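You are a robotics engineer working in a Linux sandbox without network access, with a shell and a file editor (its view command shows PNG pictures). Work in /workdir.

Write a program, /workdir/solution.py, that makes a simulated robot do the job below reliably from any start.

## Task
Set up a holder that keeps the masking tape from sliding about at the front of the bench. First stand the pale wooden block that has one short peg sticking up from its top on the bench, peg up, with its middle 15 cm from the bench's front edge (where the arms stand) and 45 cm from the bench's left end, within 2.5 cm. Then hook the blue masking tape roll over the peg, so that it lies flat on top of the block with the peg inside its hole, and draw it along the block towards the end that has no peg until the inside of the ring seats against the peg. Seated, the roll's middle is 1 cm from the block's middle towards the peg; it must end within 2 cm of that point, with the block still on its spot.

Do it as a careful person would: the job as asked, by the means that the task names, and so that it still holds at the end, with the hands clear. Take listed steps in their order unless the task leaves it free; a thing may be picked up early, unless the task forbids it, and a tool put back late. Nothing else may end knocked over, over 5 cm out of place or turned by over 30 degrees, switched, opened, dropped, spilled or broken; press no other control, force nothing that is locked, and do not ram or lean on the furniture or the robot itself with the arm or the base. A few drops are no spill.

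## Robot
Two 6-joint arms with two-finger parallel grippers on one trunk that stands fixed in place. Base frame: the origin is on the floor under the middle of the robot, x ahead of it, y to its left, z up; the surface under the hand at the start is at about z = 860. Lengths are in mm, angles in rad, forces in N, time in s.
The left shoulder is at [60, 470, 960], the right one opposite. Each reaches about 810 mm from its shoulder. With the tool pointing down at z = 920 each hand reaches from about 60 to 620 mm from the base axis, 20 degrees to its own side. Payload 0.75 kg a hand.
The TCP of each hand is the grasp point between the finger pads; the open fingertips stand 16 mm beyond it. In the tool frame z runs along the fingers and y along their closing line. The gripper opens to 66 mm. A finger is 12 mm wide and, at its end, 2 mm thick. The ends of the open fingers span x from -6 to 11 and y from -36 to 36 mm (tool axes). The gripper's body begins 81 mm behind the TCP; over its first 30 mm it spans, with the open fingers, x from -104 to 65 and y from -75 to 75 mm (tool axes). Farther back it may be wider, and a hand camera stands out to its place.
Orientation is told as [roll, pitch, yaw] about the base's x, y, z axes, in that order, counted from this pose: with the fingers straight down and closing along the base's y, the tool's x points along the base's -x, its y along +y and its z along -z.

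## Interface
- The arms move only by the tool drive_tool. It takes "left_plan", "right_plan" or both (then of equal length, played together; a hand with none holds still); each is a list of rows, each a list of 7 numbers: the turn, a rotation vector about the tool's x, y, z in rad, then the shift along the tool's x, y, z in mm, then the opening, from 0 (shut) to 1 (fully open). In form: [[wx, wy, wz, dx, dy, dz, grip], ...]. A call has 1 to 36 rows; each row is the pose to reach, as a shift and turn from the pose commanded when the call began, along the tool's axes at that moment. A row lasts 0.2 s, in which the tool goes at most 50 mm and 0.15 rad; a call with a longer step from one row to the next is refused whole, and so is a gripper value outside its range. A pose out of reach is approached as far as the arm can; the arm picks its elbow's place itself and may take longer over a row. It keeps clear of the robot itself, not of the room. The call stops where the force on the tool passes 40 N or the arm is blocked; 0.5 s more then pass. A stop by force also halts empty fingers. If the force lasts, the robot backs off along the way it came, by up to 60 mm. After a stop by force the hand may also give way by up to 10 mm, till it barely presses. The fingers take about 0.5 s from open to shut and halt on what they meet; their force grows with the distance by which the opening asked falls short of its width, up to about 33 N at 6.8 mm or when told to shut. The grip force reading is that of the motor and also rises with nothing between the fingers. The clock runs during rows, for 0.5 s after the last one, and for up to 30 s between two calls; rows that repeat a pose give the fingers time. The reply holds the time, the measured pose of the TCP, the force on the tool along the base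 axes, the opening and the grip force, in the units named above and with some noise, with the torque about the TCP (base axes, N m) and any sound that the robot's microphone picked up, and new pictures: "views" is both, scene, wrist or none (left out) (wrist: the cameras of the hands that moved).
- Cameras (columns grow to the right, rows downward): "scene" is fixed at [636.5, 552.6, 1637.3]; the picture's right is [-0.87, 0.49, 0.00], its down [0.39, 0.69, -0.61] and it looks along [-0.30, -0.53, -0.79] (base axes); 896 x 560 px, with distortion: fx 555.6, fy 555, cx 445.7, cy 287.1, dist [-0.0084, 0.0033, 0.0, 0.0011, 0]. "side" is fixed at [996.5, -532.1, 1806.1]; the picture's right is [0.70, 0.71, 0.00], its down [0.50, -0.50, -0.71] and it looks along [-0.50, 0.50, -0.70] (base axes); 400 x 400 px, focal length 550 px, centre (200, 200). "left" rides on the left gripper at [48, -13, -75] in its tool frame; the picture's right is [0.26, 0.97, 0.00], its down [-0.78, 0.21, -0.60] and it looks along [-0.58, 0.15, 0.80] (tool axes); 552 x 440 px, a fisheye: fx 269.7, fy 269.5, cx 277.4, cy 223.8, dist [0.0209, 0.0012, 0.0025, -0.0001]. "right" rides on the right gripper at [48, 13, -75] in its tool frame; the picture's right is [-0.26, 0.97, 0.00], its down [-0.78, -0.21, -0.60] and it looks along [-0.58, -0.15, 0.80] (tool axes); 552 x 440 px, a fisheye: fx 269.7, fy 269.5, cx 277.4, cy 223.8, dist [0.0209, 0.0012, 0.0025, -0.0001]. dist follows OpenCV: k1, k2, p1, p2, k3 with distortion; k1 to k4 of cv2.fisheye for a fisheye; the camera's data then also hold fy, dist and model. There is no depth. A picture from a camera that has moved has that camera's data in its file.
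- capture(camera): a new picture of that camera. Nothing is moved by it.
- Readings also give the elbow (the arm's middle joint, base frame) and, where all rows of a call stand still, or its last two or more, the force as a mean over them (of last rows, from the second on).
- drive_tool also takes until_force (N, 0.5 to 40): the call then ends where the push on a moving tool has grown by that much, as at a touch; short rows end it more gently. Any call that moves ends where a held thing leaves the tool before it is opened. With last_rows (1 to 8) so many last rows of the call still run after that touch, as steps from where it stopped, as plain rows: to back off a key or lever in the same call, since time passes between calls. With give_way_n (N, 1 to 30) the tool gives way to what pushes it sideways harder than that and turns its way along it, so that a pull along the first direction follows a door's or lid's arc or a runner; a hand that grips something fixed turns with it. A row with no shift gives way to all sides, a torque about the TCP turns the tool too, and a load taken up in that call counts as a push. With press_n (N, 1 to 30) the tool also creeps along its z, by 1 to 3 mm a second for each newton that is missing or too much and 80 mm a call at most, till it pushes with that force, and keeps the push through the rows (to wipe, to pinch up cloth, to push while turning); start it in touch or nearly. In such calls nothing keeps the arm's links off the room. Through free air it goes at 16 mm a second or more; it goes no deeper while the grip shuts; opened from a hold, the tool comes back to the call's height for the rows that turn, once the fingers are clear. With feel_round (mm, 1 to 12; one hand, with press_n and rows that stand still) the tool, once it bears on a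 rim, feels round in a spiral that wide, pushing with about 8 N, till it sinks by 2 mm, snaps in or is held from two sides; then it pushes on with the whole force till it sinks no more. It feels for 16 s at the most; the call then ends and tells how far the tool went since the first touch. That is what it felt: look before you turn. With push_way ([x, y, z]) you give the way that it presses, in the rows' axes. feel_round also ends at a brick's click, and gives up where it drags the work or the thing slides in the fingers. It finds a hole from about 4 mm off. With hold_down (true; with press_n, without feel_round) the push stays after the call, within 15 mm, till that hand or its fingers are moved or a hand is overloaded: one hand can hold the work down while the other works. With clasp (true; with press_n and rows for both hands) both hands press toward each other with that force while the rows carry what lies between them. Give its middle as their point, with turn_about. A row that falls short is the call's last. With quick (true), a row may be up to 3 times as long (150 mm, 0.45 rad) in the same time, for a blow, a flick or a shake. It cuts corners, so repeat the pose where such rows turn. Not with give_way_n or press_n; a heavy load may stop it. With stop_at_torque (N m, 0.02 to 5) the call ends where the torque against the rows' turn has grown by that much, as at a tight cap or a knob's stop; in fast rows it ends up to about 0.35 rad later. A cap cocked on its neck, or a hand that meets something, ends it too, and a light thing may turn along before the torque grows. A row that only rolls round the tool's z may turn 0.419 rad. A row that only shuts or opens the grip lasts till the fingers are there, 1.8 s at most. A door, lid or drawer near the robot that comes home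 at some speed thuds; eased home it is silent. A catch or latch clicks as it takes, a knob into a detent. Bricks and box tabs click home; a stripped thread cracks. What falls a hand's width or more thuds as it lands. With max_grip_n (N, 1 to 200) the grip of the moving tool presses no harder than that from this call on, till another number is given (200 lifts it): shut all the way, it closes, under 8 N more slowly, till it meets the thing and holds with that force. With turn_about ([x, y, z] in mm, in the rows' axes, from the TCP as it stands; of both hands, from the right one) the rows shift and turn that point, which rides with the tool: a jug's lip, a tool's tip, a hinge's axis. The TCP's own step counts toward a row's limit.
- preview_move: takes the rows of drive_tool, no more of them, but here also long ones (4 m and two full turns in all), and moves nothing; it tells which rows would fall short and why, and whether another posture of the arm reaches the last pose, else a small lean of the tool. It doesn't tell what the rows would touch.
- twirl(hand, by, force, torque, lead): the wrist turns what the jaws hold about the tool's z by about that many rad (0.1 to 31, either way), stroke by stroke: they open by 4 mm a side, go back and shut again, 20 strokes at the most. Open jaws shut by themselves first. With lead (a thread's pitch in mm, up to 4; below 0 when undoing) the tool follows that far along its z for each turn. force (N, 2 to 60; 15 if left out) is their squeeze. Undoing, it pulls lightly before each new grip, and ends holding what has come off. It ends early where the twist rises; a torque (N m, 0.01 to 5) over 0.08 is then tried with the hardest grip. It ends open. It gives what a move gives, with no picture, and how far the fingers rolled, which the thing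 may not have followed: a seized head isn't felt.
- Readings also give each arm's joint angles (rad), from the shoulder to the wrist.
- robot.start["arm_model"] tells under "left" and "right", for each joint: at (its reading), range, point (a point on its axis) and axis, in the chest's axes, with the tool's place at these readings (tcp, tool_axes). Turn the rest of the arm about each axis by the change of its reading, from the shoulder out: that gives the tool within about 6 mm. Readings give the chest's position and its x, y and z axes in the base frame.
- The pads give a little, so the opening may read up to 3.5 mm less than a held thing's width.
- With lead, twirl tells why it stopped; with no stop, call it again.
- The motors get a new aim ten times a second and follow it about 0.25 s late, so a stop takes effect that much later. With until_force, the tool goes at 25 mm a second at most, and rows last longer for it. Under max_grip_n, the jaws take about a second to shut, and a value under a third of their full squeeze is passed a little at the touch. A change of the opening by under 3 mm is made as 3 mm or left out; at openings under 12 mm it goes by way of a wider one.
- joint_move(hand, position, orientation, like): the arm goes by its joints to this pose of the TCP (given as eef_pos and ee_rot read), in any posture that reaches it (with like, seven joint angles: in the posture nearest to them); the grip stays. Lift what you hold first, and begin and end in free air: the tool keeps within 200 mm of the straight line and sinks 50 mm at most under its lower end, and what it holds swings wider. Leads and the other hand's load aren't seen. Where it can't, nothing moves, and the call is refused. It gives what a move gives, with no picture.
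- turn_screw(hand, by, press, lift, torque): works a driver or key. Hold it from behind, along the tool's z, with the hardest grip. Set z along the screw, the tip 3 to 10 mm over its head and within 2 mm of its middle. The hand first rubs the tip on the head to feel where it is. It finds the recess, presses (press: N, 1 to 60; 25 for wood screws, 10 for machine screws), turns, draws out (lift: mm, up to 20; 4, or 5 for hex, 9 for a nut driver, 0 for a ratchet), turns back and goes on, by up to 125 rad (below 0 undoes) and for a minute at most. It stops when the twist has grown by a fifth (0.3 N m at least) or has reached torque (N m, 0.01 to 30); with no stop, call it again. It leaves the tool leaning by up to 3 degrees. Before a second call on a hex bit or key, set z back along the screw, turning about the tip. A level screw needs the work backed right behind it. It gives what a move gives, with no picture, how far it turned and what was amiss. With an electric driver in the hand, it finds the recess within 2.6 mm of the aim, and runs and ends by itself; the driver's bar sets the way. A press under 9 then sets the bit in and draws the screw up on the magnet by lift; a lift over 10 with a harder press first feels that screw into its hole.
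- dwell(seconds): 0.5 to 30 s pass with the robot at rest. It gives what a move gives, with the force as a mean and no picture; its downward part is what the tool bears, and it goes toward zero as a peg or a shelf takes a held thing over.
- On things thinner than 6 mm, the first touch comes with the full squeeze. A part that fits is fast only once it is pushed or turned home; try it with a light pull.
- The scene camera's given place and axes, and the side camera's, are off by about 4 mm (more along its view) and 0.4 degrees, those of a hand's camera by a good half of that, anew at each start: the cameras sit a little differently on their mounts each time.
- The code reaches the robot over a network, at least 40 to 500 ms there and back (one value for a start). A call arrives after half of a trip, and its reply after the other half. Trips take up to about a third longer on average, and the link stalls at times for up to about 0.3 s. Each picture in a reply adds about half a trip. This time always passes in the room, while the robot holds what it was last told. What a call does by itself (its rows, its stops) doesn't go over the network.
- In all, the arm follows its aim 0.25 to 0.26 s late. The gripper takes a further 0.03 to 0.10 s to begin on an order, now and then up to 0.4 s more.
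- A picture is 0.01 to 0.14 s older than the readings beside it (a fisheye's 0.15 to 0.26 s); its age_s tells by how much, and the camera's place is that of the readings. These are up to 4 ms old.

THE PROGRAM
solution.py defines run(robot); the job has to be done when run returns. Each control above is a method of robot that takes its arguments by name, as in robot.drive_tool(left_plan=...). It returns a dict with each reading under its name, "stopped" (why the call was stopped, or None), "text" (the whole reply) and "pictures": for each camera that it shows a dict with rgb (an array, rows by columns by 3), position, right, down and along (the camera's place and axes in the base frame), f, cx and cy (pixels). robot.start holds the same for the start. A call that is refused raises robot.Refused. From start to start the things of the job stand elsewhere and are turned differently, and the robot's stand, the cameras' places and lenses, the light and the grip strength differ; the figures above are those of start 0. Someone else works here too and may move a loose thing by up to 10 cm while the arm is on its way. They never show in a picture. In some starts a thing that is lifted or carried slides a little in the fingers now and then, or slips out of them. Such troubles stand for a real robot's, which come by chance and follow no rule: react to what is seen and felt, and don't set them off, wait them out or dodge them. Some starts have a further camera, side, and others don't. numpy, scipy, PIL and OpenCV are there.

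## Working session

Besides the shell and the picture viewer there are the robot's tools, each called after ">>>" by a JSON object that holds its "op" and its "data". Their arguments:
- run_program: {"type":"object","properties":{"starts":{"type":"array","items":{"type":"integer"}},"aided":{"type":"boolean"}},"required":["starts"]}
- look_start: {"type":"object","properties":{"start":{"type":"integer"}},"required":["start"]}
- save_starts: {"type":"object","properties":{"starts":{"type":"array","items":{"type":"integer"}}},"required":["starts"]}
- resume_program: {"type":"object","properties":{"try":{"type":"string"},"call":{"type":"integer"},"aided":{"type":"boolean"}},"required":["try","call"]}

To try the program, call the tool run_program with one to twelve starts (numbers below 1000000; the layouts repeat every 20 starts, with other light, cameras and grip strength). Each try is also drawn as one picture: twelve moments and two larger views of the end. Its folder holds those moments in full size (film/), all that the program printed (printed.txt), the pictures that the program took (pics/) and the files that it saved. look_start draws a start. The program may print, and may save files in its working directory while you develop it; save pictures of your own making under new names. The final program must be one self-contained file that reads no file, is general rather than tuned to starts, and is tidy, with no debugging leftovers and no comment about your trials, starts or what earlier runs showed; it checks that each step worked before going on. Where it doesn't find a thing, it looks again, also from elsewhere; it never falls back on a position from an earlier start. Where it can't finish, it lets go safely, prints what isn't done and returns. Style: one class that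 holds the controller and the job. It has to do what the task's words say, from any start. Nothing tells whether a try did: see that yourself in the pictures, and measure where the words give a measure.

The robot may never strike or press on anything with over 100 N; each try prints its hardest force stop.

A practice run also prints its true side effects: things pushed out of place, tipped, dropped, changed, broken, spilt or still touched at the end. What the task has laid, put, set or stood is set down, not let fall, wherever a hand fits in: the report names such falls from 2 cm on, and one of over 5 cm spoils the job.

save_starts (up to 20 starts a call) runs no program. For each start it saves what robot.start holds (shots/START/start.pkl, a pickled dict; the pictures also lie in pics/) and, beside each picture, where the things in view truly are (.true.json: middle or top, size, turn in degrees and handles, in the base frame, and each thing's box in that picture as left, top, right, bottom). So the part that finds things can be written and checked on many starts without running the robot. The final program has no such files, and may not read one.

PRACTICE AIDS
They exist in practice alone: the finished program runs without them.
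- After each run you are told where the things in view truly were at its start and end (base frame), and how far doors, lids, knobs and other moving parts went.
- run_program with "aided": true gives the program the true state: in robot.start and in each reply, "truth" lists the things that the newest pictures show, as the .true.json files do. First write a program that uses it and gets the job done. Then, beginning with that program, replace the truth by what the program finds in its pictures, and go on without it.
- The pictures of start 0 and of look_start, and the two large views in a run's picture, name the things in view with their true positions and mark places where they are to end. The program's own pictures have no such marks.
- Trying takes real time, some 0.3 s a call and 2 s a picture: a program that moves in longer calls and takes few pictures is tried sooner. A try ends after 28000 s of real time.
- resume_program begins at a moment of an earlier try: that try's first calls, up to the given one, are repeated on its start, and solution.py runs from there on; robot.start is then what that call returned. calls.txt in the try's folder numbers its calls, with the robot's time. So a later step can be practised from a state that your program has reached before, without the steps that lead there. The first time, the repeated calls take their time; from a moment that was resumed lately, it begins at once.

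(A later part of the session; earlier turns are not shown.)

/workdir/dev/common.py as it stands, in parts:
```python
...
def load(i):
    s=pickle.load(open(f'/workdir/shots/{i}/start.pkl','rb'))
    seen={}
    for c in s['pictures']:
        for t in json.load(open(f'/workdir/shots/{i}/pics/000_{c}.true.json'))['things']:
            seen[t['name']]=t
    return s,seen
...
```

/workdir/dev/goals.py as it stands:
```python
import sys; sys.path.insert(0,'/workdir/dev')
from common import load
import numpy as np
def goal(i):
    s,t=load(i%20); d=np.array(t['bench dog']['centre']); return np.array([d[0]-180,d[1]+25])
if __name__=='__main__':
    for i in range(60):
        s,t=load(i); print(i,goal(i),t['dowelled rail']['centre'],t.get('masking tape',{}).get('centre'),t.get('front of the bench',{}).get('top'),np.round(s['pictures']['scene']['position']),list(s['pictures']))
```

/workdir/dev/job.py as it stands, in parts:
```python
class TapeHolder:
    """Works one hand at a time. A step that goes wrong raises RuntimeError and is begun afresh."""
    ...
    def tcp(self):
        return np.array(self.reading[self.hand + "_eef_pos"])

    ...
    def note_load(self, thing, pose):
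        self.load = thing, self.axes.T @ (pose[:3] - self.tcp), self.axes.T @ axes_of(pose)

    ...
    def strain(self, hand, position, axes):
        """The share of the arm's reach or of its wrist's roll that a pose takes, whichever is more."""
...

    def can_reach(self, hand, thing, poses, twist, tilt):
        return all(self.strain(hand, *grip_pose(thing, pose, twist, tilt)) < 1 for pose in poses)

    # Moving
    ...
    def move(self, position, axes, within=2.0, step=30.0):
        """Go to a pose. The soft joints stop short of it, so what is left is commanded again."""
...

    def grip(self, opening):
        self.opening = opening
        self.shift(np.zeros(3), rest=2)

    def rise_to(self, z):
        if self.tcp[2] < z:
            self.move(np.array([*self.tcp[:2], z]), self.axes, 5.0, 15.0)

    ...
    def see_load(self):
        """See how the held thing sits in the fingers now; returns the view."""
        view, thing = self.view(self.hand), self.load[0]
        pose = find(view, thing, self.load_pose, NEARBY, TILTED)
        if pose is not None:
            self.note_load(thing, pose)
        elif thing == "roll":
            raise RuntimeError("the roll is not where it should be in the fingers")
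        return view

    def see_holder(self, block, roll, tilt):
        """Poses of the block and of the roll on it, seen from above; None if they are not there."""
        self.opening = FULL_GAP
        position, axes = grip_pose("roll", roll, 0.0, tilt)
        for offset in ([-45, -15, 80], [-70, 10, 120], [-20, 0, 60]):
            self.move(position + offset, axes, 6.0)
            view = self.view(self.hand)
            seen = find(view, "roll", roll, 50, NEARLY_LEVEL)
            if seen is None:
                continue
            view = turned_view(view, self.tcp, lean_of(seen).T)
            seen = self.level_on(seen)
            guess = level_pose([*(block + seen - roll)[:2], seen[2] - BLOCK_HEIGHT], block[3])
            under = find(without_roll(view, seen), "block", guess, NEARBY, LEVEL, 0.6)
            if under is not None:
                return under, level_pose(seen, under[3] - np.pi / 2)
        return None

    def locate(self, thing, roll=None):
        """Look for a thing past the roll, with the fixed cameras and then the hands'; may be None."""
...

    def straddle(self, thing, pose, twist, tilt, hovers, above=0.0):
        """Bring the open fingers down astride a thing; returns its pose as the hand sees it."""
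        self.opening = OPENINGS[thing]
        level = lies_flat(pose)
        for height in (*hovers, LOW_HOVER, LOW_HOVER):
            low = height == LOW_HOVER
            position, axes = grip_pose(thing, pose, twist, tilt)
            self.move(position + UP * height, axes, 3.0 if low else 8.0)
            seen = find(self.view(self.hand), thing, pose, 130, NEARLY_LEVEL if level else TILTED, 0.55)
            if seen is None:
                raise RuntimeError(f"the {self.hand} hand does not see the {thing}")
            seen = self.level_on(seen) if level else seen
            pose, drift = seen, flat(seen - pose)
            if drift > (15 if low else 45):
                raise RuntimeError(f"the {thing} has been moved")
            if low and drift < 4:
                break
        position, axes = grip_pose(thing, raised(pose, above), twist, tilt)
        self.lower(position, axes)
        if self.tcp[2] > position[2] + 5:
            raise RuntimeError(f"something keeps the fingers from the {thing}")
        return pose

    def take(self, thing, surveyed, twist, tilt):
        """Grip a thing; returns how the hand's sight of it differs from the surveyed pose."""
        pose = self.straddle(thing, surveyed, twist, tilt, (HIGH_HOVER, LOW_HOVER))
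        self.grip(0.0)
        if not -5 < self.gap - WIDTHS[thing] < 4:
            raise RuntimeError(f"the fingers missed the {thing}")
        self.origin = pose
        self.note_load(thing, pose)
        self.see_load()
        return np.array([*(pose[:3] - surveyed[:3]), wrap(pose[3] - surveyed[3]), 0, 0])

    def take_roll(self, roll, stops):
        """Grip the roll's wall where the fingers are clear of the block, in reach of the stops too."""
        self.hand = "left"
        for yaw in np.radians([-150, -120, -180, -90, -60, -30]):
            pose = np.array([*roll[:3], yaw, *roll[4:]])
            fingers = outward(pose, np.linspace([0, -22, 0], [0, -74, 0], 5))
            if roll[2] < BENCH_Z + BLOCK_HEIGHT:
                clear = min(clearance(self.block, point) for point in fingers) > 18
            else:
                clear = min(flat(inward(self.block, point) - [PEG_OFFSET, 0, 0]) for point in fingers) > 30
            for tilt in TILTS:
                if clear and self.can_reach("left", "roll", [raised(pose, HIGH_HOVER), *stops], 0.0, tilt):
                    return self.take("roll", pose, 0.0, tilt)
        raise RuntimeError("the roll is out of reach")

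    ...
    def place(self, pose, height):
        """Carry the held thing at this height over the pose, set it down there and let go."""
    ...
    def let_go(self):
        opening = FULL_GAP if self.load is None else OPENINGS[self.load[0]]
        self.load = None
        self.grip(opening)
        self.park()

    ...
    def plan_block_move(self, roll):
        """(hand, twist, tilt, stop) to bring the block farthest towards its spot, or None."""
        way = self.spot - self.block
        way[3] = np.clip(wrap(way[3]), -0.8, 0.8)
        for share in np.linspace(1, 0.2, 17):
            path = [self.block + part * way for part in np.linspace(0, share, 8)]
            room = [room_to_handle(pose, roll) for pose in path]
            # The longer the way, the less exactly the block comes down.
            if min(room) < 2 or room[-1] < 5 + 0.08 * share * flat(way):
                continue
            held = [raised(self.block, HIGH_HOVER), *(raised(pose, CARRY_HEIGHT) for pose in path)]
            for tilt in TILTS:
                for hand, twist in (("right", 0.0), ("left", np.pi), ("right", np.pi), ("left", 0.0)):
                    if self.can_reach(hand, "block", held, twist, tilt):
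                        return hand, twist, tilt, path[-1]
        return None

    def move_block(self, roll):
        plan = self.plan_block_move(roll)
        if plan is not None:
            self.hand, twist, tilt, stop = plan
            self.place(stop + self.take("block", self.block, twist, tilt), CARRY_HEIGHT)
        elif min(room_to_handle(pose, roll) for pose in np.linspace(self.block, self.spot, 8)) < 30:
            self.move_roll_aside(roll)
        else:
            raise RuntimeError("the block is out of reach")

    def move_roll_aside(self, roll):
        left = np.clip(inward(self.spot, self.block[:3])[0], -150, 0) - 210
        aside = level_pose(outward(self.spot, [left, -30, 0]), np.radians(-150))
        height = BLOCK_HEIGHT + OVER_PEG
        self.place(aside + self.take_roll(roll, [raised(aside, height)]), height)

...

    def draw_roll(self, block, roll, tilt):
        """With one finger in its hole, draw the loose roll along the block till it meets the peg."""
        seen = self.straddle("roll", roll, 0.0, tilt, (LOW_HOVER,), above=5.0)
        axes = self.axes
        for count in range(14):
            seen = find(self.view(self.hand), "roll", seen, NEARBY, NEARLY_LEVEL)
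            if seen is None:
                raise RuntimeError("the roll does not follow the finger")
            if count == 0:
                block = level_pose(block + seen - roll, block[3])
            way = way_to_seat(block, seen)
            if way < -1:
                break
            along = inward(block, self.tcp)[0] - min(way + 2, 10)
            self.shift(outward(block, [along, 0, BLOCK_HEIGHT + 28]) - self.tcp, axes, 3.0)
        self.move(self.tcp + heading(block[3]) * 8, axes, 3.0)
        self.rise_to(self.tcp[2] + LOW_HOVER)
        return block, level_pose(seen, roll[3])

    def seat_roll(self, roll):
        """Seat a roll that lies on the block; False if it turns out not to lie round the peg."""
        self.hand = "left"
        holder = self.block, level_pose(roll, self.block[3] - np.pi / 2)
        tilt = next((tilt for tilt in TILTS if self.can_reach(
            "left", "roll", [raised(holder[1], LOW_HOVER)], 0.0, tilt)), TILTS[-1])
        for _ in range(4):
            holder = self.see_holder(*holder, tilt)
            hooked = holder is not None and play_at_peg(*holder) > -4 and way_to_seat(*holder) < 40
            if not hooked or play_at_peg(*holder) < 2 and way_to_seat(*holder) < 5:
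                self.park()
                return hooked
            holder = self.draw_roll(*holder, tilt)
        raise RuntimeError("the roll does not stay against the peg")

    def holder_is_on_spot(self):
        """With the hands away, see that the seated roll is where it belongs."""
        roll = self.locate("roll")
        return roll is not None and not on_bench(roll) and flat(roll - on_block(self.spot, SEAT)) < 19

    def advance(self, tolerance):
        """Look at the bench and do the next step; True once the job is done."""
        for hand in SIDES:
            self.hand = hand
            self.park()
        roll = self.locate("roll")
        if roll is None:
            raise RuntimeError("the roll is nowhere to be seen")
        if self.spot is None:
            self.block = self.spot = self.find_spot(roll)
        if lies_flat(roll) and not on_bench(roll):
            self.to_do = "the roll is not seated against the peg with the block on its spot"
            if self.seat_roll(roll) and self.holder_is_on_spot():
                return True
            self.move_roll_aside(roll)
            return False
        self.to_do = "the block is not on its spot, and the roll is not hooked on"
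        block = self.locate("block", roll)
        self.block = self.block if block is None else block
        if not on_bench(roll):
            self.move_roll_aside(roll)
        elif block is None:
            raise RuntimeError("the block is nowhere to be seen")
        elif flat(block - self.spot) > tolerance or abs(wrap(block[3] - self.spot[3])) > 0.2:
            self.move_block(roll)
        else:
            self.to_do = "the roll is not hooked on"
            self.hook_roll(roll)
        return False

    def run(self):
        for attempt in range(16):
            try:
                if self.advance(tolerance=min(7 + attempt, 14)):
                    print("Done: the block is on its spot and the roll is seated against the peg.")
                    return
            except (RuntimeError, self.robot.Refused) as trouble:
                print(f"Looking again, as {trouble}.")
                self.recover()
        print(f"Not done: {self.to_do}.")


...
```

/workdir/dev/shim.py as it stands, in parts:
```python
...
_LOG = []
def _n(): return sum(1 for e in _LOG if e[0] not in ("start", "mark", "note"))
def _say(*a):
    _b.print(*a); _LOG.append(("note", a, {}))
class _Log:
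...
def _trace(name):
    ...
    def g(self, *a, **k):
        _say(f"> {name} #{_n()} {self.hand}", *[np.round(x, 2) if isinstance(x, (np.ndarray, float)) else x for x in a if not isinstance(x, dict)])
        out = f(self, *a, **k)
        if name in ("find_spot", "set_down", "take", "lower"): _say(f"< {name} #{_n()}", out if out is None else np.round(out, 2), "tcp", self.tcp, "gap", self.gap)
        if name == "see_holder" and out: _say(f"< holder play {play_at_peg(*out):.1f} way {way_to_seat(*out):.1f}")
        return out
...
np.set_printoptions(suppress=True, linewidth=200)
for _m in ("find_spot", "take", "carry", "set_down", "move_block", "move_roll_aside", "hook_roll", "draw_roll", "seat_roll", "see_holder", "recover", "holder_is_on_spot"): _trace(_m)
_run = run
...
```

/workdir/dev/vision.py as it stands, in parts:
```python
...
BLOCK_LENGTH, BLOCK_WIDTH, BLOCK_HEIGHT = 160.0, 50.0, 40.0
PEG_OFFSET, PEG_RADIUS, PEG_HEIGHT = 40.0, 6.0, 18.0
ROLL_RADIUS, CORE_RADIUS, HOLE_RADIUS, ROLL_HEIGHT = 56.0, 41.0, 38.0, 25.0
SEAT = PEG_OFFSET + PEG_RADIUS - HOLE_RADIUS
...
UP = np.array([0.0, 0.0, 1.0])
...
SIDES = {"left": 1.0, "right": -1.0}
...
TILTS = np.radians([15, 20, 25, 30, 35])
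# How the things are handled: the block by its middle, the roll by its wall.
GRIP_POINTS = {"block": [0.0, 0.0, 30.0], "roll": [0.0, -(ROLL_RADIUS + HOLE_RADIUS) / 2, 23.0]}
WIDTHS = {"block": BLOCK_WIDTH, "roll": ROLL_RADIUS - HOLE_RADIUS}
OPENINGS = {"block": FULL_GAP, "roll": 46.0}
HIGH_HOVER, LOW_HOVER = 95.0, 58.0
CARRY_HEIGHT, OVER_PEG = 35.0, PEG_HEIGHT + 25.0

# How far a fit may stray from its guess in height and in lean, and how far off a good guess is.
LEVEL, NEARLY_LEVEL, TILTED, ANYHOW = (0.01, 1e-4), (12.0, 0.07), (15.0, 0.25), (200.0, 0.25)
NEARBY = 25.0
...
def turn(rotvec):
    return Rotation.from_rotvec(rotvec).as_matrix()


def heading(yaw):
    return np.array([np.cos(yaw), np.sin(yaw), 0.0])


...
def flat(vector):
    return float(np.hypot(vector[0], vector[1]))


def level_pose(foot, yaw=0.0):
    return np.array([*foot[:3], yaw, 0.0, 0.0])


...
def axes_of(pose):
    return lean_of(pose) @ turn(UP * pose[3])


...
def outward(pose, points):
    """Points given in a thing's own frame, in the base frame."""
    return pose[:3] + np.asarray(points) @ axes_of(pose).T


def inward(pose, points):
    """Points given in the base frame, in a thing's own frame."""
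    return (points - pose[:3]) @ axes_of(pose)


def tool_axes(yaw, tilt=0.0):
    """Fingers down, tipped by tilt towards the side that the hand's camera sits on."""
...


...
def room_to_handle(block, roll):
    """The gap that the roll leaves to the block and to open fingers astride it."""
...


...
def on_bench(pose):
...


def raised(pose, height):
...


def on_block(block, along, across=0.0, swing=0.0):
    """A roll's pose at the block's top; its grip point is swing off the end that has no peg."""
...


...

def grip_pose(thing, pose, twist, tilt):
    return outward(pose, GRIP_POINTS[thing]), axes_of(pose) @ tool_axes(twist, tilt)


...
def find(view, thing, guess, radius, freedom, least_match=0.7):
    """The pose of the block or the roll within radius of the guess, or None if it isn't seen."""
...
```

View /tmp/a.png

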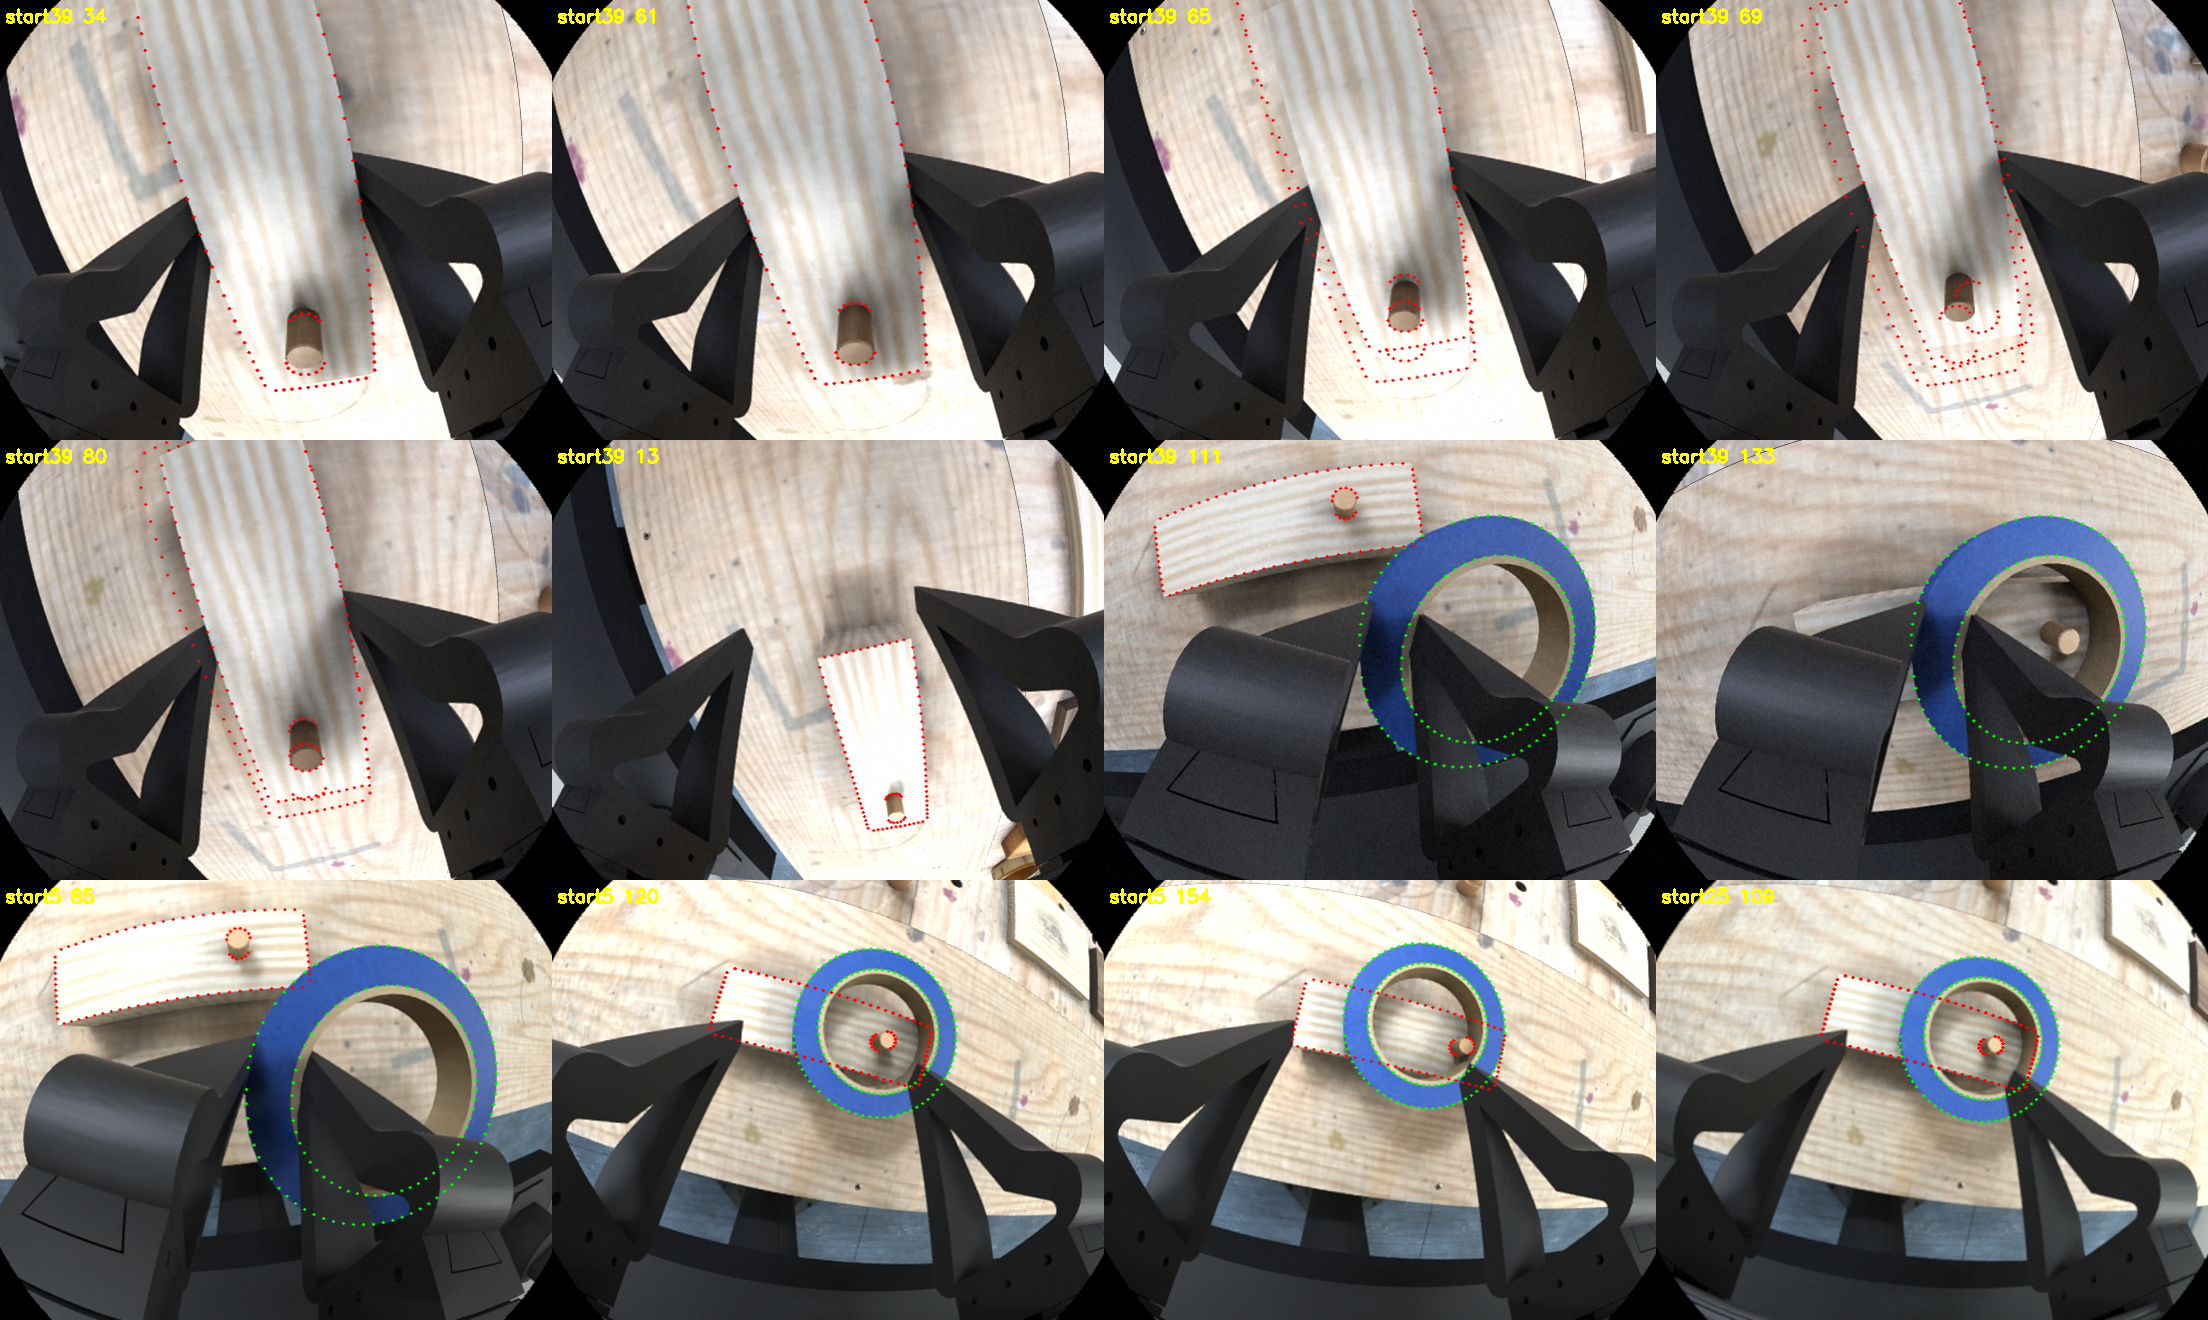

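```bash
cd /workdir/dev; cat vision.py job.py > /tmp/prog.py; cat > t11.py <<'E'
import sys; sys.path.insert(0,'/tmp')
from prog import *
from common import load
np.set_printoptions(suppress=True,linewidth=200,precision=2)
class R: pass
r=R(); r.start=load(8)[0]
T=TapeHolder(r)
for h in SIDES:
    m=r.start['arm_model'][h]
    for k in m: print(h,k,np.array(m[k]).round(2).tolist())
print(r.start['chest position'])
for i in range(0,60,3):
    s,t=load(i); m=s['arm_model']['right']; print(i,np.round(m['point'][1]),np.round(s['arm_model']['left']['point'][1]),s['chest position'],t['dowelled rail']['centre'],t['dowelled rail'].get('yaw'),t['dowelled rail'].get('turn'))
E
python3 t11.py; python3 goals.py | head -20
```

```text
left at [1.08, 0.47, 0.0, 0.94, -0.0, 1.75, 1.08]
left range [[-3.05, 3.05], [-1.82, 1.22], [0.0, 0.0], [0.03, 3.11], [-3.05, 3.05], [-1.83, 2.2], [-3.05, 3.05]]
left point [[60.0, 470.0, -48.1], [60.0, 470.0, 0.0], [60.0, 470.0, 0.0], [148.9, 303.1, 240.4], [241.6, 129.0, 273.3], [288.0, 42.0, 289.8], [287.4, 43.2, 185.0]]
left axis [[0.0, 0.0, -1.0], [0.88, 0.47, 0.0], [0.0, 0.0, 0.0], [0.88, 0.47, 0.0], [-0.46, 0.87, -0.16], [0.88, 0.47, 0.0], [0.01, -0.01, 1.0]]
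0 [470. 100.] [456.0, -132.0, 880.0] [570.0, 314.0, 872.0] [450.0, -450.0, 860.0] [ 636.  553. 1637.] ['scene', 'right', 'left', 'side']
1 [420.  50.] [354.0, -218.0, 880.0] [436.0, 247.0, 872.0] [400.0, -500.0, 860.0] [ 999. -686. 1621.] ['scene', 'right', 'left', 'side']
2 [420.   0.] [343.0, -187.0, 880.0] [377.0, 217.0, 872.0] [400.0, -550.0, 860.0] [ 986.  628. 1615.] ['scene', 'right', 'left', 'side']
3 [420.  50.] [414.0, -96.0, 880.0] [348.0, 333.0, 872.0] [400.0, -500.0, 860.0] [ 866.  420. 1500.] ['scene', 'right', 'left', 'side']
4 [420.  50.] [465.0, -143.0, 880.0] [412.0, 274.0, 872.0] [400.0, -500.0, 860.0] [1082.  386. 2004.] ['scene', 'right', 'left', 'side']
5 [470.   0.] [389.0, -258.0, 880.0] [403.0, 226.0, 872.0] [450.0, -550.0, 860.0] [ 660. -568. 1516.] ['scene', 'right', 'left', 'side']
6 [470. 100.] [516.0, -23.0, 880.0] [560.0, 279.0, 872.0] [450.0, -450.0, 860.0] [ 696. -723. 1797.] ['scene', 'right', 'left', 'side']
7 [470.  50.] [362.0, -86.0, 880.0] [412.0, 290.0, 872.0] [450.0, -500.0, 860.0] [ 894.  154. 1500.] ['scene', 'right', 'left', 'side']
8 [470.   0.] [401.0, -224.0, 880.0] [473.0, 152.0, 872.0] [450.0, -550.0, 860.0] [ 720.  255. 1616.] ['scene', 'right', 'left', 'side']
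9 [420.  50.] [308.0, -96.0, 880.0] [375.0, 345.0, 872.0] None [ 908.   10. 1474.] ['scene', 'right', 'left', 'side']
10 [420.  50.] [427.0, -195.0, 880.0] [384.0, 290.0, 872.0] [400.0, -500.0, 860.0] [ 776. -480. 1463.] ['scene', 'right', 'left', 'side']
11 [370.  50.] [442.0, -188.0, 880.0] [325.0, 242.0, 872.0] [350.0, -500.0, 860.0] [ 796.  -71. 1658.] ['scene', 'right', 'left', 'side']
12 [470.  50.] [352.0, -144.0, 880.0] [436.0, 283.0, 872.0] [450.0, -500.0, 860.0] [ 650. -330. 1611.] ['scene', 'right', 'left', 'side']
13 [470.  50.] [413.0, 17.0, 880.0] [511.0, 329.0, 872.0] [450.0, -500.0, 860.0] [ 853. -157. 1531.] ['scene', 'right', 'left', 'side']
14 [420.  50.] [368.0, -156.0, 880.0] [436.0, 287.0, 872.0] [400.0, -500.0, 860.0] [ 679. -461. 1492.] ['scene', 'right', 'left', 'side']
15 [420.  50.] [305.0, -252.0, 880.0] [432.0, 208.0, 872.0] [400.0, -500.0, 860.0] [ 668. -484. 1561.] ['scene', 'right', 'left', 'side']
16 [470.  50.] [394.0, -132.0, 880.0] [469.0, 259.0, 872.0] [450.0, -500.0, 860.0] [ 475.  519. 1623.] ['scene', 'right', 'left', 'side']
17 [470.  50.] [460.0, -125.0, 880.0] [512.0, 277.0, 872.0] [450.0, -500.0, 860.0] [1056.  216. 1414.] ['scene', 'right', 'left', 'side']
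18 [420.  50.] [391.0, -58.0, 880.0] [406.0, 239.0, 872.0] [400.0, -500.0, 860.0] [ 674. -144. 1621.] ['scene', 'right', 'left', 'side']
19 [420.   0.] [414.0, -151.0, 880.0] [479.0, 165.0, 872.0] [400.0, -550.0, 860.0] [ 701.  293. 1603.] ['scene', 'right', 'left', 'side']Traceback (most recent call last):
  File "/workdir/dev/t11.py", line 10, in <module>
    for k in m: print(h,k,np.array(m[k]).round(2).tolist())
                          ~~~~~~~~~~~~~~~~~~~~^^^
numpy._core._exceptions._UFuncOutputCastingError: Cannot cast ufunc 'multiply' output from dtype('float64') to dtype('bool') with casting rule 'same_kind'
```

```bash
cd /workdir/dev; cat > t11.py <<'E'
import sys; sys.path.insert(0,'/tmp')
from prog import *
from common import load
np.set_printoptions(suppress=True,linewidth=200,precision=2)
class R: pass
r=R(); r.start=load(8)[0]
T=TapeHolder(r)
m=r.start['arm_model']['left']
for k in m: print(k,m[k])
print(r.start['chest position'])
for i in range(0,60,3):
    s,t=load(i); m=s['arm_model']['right']; print(i,np.round(m['point'][1]),np.round(s['arm_model']['left']['point'][1]),s['chest position'],t['dowelled rail']['centre'],t['dowelled rail'].get('yaw'))
E
python3 t11.py
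```

```text
at [1.08141, 0.47037, 0.0, 0.93515, -0.00017, 1.74969, 1.07931]
range [[-3.05433, 3.05433], [-1.81514, 1.22173], [0.0, 0.0], [0.03491, 3.10669], [-3.05433, 3.05433], [-1.8326, 2.19911], [-3.05433, 3.05433]]
point [[60.0, 470.0, -48.1], [60.0, 470.0, 0.0], [60.0, 470.0, 0.0], [148.9, 303.1, 240.4], [241.6, 129.0, 273.3], [288.0, 42.0, 289.8], [287.4, 43.2, 185.0]]
axis [[0.0, 0.0, -1.0], [0.8826, 0.4701, 0.0], [0.0, 0.0, 0.0], [0.8826, 0.4701, 0.0], [-0.4637, 0.8706, -0.1645], [0.8826, 0.4702, 0.0002], [0.0062, -0.0121, 0.9999]]
slides [False, False, False, False, False, False, False]
tcp [286.8, 44.4, 90.1]
tool_axes [[-1.0, 0.0011, 0.0054], [0.0012, 0.9999, 0.0121], [-0.0054, 0.0121, -0.9999]]
[-0.0, -0.1, 959.9]
0 [  60. -470.    0.] [ 60. 470.   0.] [0.1, -0.1, 960.2] [456.0, -132.0, 880.0] -90.0
3 [  60. -470.    0.] [ 60. 470.   0.] [0.1, -0.2, 959.8] [414.0, -96.0, 880.0] -90.0
6 [  60. -470.    0.] [ 60. 470.   0.] [0.1, 0.1, 960.0] [516.0, -23.0, 880.0] -90.0
9 [  60. -470.    0.] [ 60. 470.   0.] [0.1, -0.0, 960.0] [308.0, -96.0, 880.0] -90.0
12 [  60. -470.    0.] [ 60. 470.   0.] [0.1, 0.1, 959.9] [352.0, -144.0, 880.0] -90.0
15 [  60. -470.    0.] [ 60. 470.   0.] [0.1, -0.1, 960.0] [305.0, -252.0, 880.0] -90.0
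18 [  60. -470.    0.] [ 60. 470.   0.] [0.1, -0.1, 960.1] [391.0, -58.0, 880.0] -90.0
21 [  60. -470.    0.] [ 60. 470.   0.] [0.1, -0.1, 960.0] [354.0, -218.0, 880.0] -90.0
24 [  60. -470.    0.] [ 60. 470.   0.] [-0.1, 0.0, 960.0] [465.0, -143.0, 880.0] -90.0
27 [  60. -470.    0.] [ 60. 470.   0.] [-0.0, -0.0, 960.0] [362.0, -86.0, 880.0] -90.0
30 [  60. -470.    0.] [ 60. 470.   0.] [0.2, -0.0, 960.0] [427.0, -195.0, 880.0] -90.0
33 [  60. -470.    0.] [ 60. 470.   0.] [0.1, 0.0, 959.9] [413.0, 17.0, 880.0] -90.0
36 [  60. -470.    0.] [ 60. 470.   0.] [-0.1, -0.1, 959.9] [394.0, -132.0, 880.0] -90.0
39 [  60. -470.    0.] [ 60. 470.   0.] [0.1, 0.1, 960.0] [414.0, -151.0, 880.0] -90.0
42 [  60. -470.    0.] [ 60. 470.   0.] [0.0, -0.0, 960.0] [343.0, -187.0, 880.0] -90.0
45 [  60. -470.    0.] [ 60. 470.   0.] [-0.0, -0.0, 960.0] [389.0, -258.0, 880.0] -90.0
48 [  60. -470.    0.] [ 60. 470.   0.] [0.0, 0.1, 959.9] [401.0, -224.0, 880.0] -90.0
51 [  60. -470.    0.] [ 60. 470.   0.] [-0.0, -0.0, 960.2] [442.0, -188.0, 880.0] -90.0
54 [  60. -470.    0.] [ 60. 470.   0.] [0.1, 0.1, 960.1] [368.0, -156.0, 880.0] -90.0
57 [  60. -470.    0.] [ 60. 470.   0.] [0.1, -0.1, 960.0] [460.0, -125.0, 880.0] -90.0
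```

```bash
cd /workdir; ls runs/008_start8/film runs/008_start5/pics | head -60; python3 - <<'E'
import cv2,numpy as np
ims=[cv2.imread(f'/workdir/shots/{i}/pics/000_scene.png') for i in (6,46,26,13)]
cv2.imwrite('/tmp/a.png',np.vstack([np.hstack(ims[:2]),np.hstack(ims[2:])]))
E
```

```text
runs/008_start5/pics:
000_left.json
000_left.png
000_right.json
000_right.png
000_scene.json
000_scene.png
000_side.json
000_side.png
003_scene.json
003_scene.png
004_scene.json
004_scene.png
005_side.json
005_side.png
006_scene.json
006_scene.png
011_right.json
011_right.png
014_right.json
014_right.png
021_scene.json
021_scene.png
022_scene.json
022_scene.png
027_right.json
027_right.png
032_right.json
032_right.png
041_right.json
041_right.png
046_right.json
046_right.png
051_right.json
051_right.png
066_right.json
066_right.png
072_scene.json
072_scene.png
073_scene.json
073_scene.png
077_left.json
077_left.png
081_left.json
081_left.png
091_left.json
091_left.png
095_left.json
095_left.png
100_left.json
100_left.png
102_left.json
102_left.png
108_left.json
108_left.png
130_left.json
130_left.png
136_scene.json
136_scene.png
140_left.json
```

View /tmp/a.png

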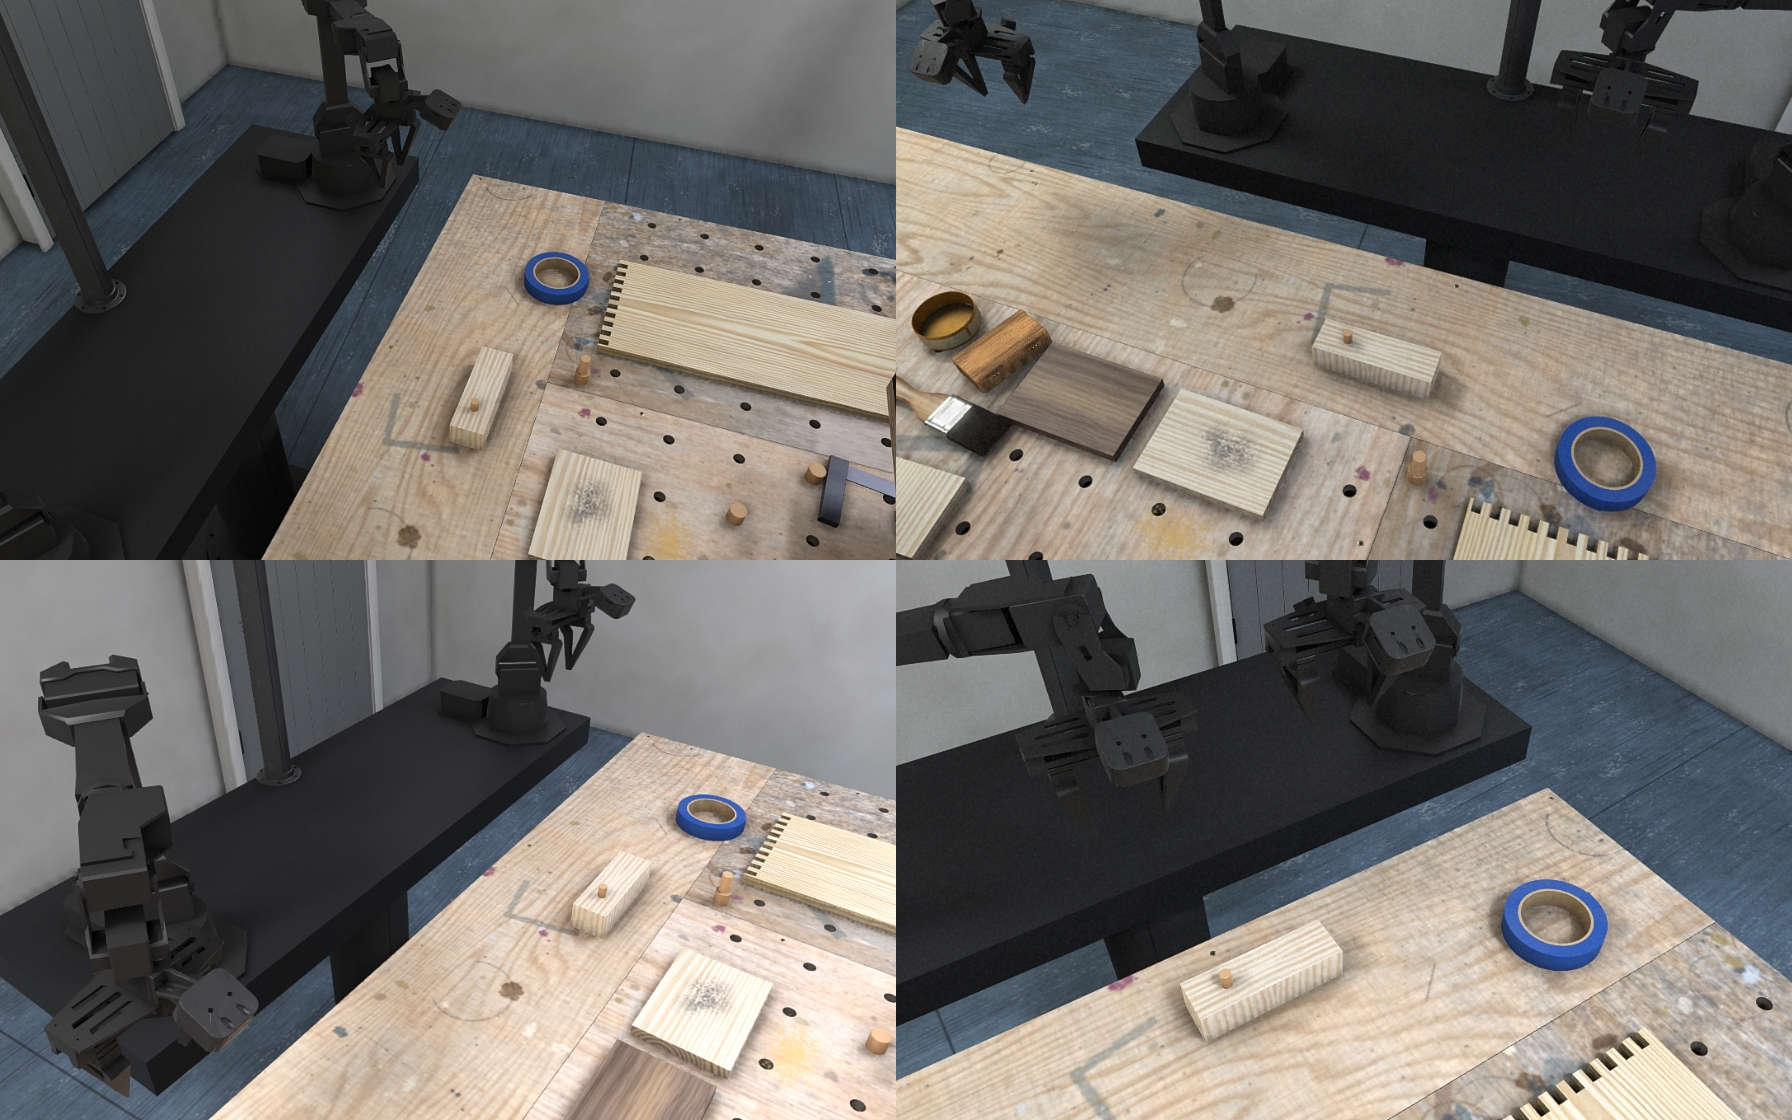

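```bash
cd /workdir/dev; cp vision.py old/vision_008.py; cp job.py old/job_008.py; python3 - <<'E'
import re
v=open('vision.py').read(); j=open('job.py').read()
def sub(s,a,b,n=1):
    assert s.count(a)>=1,a
    assert n==0 or s.count(a)==n,(a,s.count(a))
    return s.replace(a,b)
v=sub(v,'''GRIP_POINTS = {"block": [0.0, 0.0, 30.0], "roll": [0.0, -(ROLL_RADIUS + HOLE_RADIUS) / 2, 23.0]}
''','')
v=sub(v,'''HIGH_HOVER, LOW_HOVER = 95.0, 58.0
CARRY_HEIGHT, OVER_PEG = 35.0, PEG_HEIGHT + 25.0
''','''HOVER, CARRY_HEIGHT, OVER_PEG = 58.0, 35.0, PEG_HEIGHT + 25.0
''')
v=sub(v,'''def grip_pose(thing, pose, twist, tilt):
    return outward(pose, GRIP_POINTS[thing]), axes_of(pose) @ tool_axes(twist, tilt)
''','''def block_grip(twist, tilt, inset=0.0, lean=0.0):
    """The tool's position and axes in the block's frame; inset brings it towards the wrist's end."""
    return heading(twist) * inset + UP * 30, turn([lean, 0.0, 0.0]) @ tool_axes(twist, tilt)


def roll_grip(tilt):
    """The tool's position and axes in the roll's frame."""
    return np.array([0.0, -(ROLL_RADIUS + HOLE_RADIUS) / 2, 23.0]), tool_axes(0.0, tilt)


def grip_pose(pose, grip):
    return outward(pose, grip[0]), axes_of(pose) @ grip[1]
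''')
j=sub(j,'''    def can_reach(self, hand, thing, poses, twist, tilt):
        return all(self.strain(hand, *grip_pose(thing, pose, twist, tilt)) < 1 for pose in poses)
''','''    def can_reach(self, hand, grip, poses):
        return all(self.strain(hand, *grip_pose(pose, grip)) < 1 for pose in poses)
''')
j=sub(j,'''        pose = find(view, thing, self.load_pose, NEARBY, TILTED)
        if pose is not None:
            self.note_load(thing, pose)
        elif thing == "roll":
            raise RuntimeError("the roll is not where it should be in the fingers")
        return view
''','''        for slid in (0, 10, 20):
            pose = find(view, thing, raised(self.load_pose, -slid), NEARBY, TILTED)
            if pose is not None:
                self.note_load(thing, pose)
                return view
        if thing == "roll":
            raise RuntimeError("the roll is not where it should be in the fingers")
        return view
''')
j=sub(j,'def see_holder(self, block, roll, tilt):','def see_holder(self, block, roll, grip):')
j=sub(j,'position, axes = grip_pose("roll", roll, 0.0, tilt)','position, axes = grip_pose(roll, grip)')
j=sub(j,'''    def straddle(self, thing, pose, twist, tilt, hovers, above=0.0):''','''    def straddle(self, thing, pose, grip, standoff=40.0, above=0.0):''')
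j=sub(j,'''        for height in (*hovers, LOW_HOVER, LOW_HOVER):
            low = height == LOW_HOVER
            position, axes = grip_pose(thing, pose, twist, tilt)
            self.move(position + UP * height, axes, 3.0 if low else 8.0)
''','''        for back in (standoff, 0, 0, 0):
            position, axes = grip_pose(pose, grip)
            self.move(position + UP * HOVER - back * axes[:, 2], axes, 8.0 if back else 3.0)
''')
j=sub(j,'''            if drift > (15 if low else 45):
                raise RuntimeError(f"the {thing} has been moved")
            if low and drift < 4:
                break
        position, axes = grip_pose(thing, raised(pose, above), twist, tilt)
''','''            if drift > (45 if back else 15):
                raise RuntimeError(f"the {thing} has been moved")
            if drift < 4 and not back:
                break
        position, axes = grip_pose(raised(pose, above), grip)
''')
j=sub(j,'''    def take(self, thing, surveyed, twist, tilt):''','''    def take(self, thing, surveyed, grip):''')
j=sub(j,'''        pose = self.straddle(thing, surveyed, twist, tilt, (HIGH_HOVER, LOW_HOVER))
        self.grip(0.0)
''','''        pose = self.straddle(thing, surveyed, grip)
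        self.open_to(0.0)
''')
j=sub(j,'def grip(self, opening):','def open_to(self, opening):')
j=sub(j,'self.grip(opening)','self.open_to(opening)')
j=sub(j,'''            for tilt in TILTS:
                if clear and self.can_reach("left", "roll", [raised(pose, HIGH_HOVER), *stops], 0.0, tilt):
                    return self.take("roll", pose, 0.0, tilt)
''','''            for grip in map(roll_grip, TILTS):
                if clear and self.can_reach("left", grip, [raised(pose, BLOCK_HEIGHT + OVER_PEG), *stops]):
                    return self.take("roll", pose, grip)
''')
j=sub(j,'(hand, twist, tilt, stop) to bring','(hand, grip, stop) to bring')
j=sub(j,'raised(self.block, HIGH_HOVER)','raised(self.block, HOVER)')
j=sub(j,'''                    if self.can_reach(hand, "block", held, twist, tilt):
                        return hand, twist, tilt, path[-1]
''','''                    if self.can_reach(hand, block_grip(twist, tilt), held):
                        return hand, block_grip(twist, tilt), path[-1]
''')
j=sub(j,'''        if plan is not None:
            self.hand, twist, tilt, stop = plan
            self.place(stop + self.take("block", self.block, twist, tilt), CARRY_HEIGHT)
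        elif min(room_to_handle(pose, roll) for pose in np.linspace(self.block, self.spot, 8)) < 30:
            self.move_roll_aside(roll)
        else:
            raise RuntimeError("the block is out of reach")
''','''        nearer = level_pose(outward(self.spot, inward(self.spot, self.block[:3]) * [1, 0, 0]), self.block[3])
        path = [*np.linspace(self.block, self.spot, 8), *np.linspace(self.block, nearer, 4)]
        if plan is not None:
            self.hand, grip, stop = plan
            self.place(stop + self.take("block", self.block, grip), CARRY_HEIGHT)
        elif min(room_to_handle(pose, roll) for pose in path) < 12:
            self.move_roll_aside(roll)
        else:
            self.slide_block(nearer)

    def slide_block(self, stop):
        """Grip the nearer end of a block that lies too far off to be lifted, and slide it to stop."""
        def cost(choice):
            hand, twist, lean = choice
            hover = grip_pose(raised(self.block, HOVER), block_grip(twist, TILTS[-1], 60.0, lean))
            return max(self.strain(hand, *hover), 0.98) + 0.01 * abs(lean)

        self.hand, twist, lean = min(product(SIDES, (0.0, np.pi), np.linspace(-0.24, 0.24, 5)), key=cost)
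        seen = self.straddle("block", self.block, block_grip(twist, TILTS[-1], 60.0, lean))
        self.open_to(0.0)
        self.move(*grip_pose(stop + seen - self.block, block_grip(twist, TILTS[-1], 60.0)), 8.0, 10.0)
        self.let_go()
''')
j=sub(j,'def draw_roll(self, block, roll, tilt):','def draw_roll(self, block, roll, grip):')
j=sub(j,'self.straddle("roll", roll, 0.0, tilt, (LOW_HOVER,), above=5.0)','self.straddle("roll", roll, grip, standoff=0.0, above=5.0)')
j=sub(j,'self.rise_to(self.tcp[2] + LOW_HOVER)','self.rise_to(self.tcp[2] + HOVER)')
j=sub(j,'''        """Seat a roll that lies on the block; False if it turns out not to lie round the peg."""''','''        """Seat a roll that lies on the block; returns the poses of both, or None if it is off the peg."""''')
j=sub(j,'''        tilt = next((tilt for tilt in TILTS if self.can_reach(
            "left", "roll", [raised(holder[1], LOW_HOVER)], 0.0, tilt)), TILTS[-1])
''','''        for grip in map(roll_grip, TILTS):
            if self.can_reach("left", grip, [raised(holder[1], HOVER)]):
                break
''')
j=sub(j,'self.see_holder(*holder, tilt)','self.see_holder(*holder, grip)')
j=sub(j,'''                return hooked
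            holder = self.draw_roll(*holder, tilt)''','''                return holder if hooked else None
            holder = self.draw_roll(*holder, grip)''')
j=sub(j,'''    def holder_is_on_spot(self):
        """With the hands away, see that the seated roll is where it belongs."""
        roll = self.locate("roll")
        return roll is not None and not on_bench(roll) and flat(roll - on_block(self.spot, SEAT)) < 19
''','''    def is_on_spot(self, block, roll):
        """With the hands away, find the seated roll again, and by it the place of the block."""
        seen = self.locate("roll")
        return seen is not None and not on_bench(seen) and flat(block + seen - roll - self.spot) < 19
''')
j=sub(j,'''            if self.seat_roll(roll) and self.holder_is_on_spot():''','''            holder = self.seat_roll(roll)
            if holder is not None and self.is_on_spot(*holder):''')
j=sub(j,'min(7 + attempt, 14)','min(10 + attempt, 14)')
v=sub(v,'import cv2\n','from itertools import product\n\nimport cv2\n')
open('vision.py','w').write(v); open('job.py','w').write(j)
s=open('shim.py').read()
s=sub(s,'"holder_is_on_spot"','"is_on_spot", "slide_block"')
s=sub(s,'if not isinstance(x, dict)])','if not isinstance(x, (dict, tuple))])')
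s=sub(s,'''def _say(*a):
    _b.print(*a); _LOG.append(("note", a, {}))''','''_F = open("notes.txt", "w")
def _say(*a):
    _b.print(*a, file=_F, flush=True); _LOG.append(("note", a, {}))
    if "SHORT" in a or "STOPPED" in a or str(a[0]).startswith(("> slide", "> move_roll", "< holder")): _b.print(*a)
def print(*a):
    _b.print("#", _n(), *a); _b.print("#", _n(), *a, file=_F, flush=True)''')
open('shim.py','w').write(s)
E
grep -n "LOW_HOVER\|HIGH_HOVER\|GRIP_POINTS" *.py | grep -v "^t"; cat vision.py job.py > /tmp/prog.py; cat > t12.py <<'E'
import sys; sys.path.insert(0,'/tmp')
from prog import *
from common import load
np.set_printoptions(suppress=True,linewidth=200,precision=2)
class R: pass
r=R(); r.start=load(8)[0]
T=TapeHolder(r); T.spot=level_pose([470,100,860],-np.pi/2); roll=level_pose([560,400,860])
for y in range(120,-200,-40):
    row=[]
    for x in range(480,640,15):
        T.block=level_pose([x,y,860],-np.pi/2)
        p=T.plan_block_move(roll)
        if p: row.append(f'{p[0][0]}{np.degrees(np.arccos(-p[1][1][2,2])):.0f}     ')
        else:
            def cost(c):
                return max(T.strain(c[0],*grip_pose(raised(T.block,HOVER),block_grip(c[1],TILTS[-1],60,c[2]))),0.98)+0.01*abs(c[2])
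            c=min(product(SIDES,(0.0,np.pi),np.linspace(-.24,.24,5)),key=cost); row.append(f'{c[0][0].upper()}{abs(c[2])*100:2.0f}/{cost(c):.2f}')
    print(f'{y:5}',*row)
E
python3 t12.py
```

```text
  120 l15      l15      l15      l15      l20      l25      l35      L 0/0.98 L12/0.98 L24/0.98 L24/0.99
   80 l15      l15      l20      l25      l30      l35      L 0/0.98 L12/0.98 L24/0.98 L24/0.99 L24/1.01
   40 l20      l25      l30      l35      L 0/0.98 L12/0.98 L12/0.98 L24/0.98 L24/0.99 L24/1.01 L24/1.04
    0 l30      l35      L 0/0.98 L 0/0.98 L12/0.98 L24/0.98 L24/0.98 L24/1.00 L24/1.02 L24/1.04 L24/1.07
  -40 r35      r35      r35      r35      R 0/0.98 R12/0.98 R12/0.98 R24/0.98 R24/0.99 R24/1.01 R24/1.04
  -80 r35      r35      r35      r35      r35      r35      R 0/0.98 R12/0.98 R24/0.98 R24/0.99 R24/1.01
 -120 r35      r35      r35      r35      r35      r35      r35      R 0/0.98 R12/0.98 R24/0.98 R24/0.99
 -160 r35      r35      r35      r35      r35      r35      r35      r35      R12/0.98 R12/0.98 R24/0.98
```

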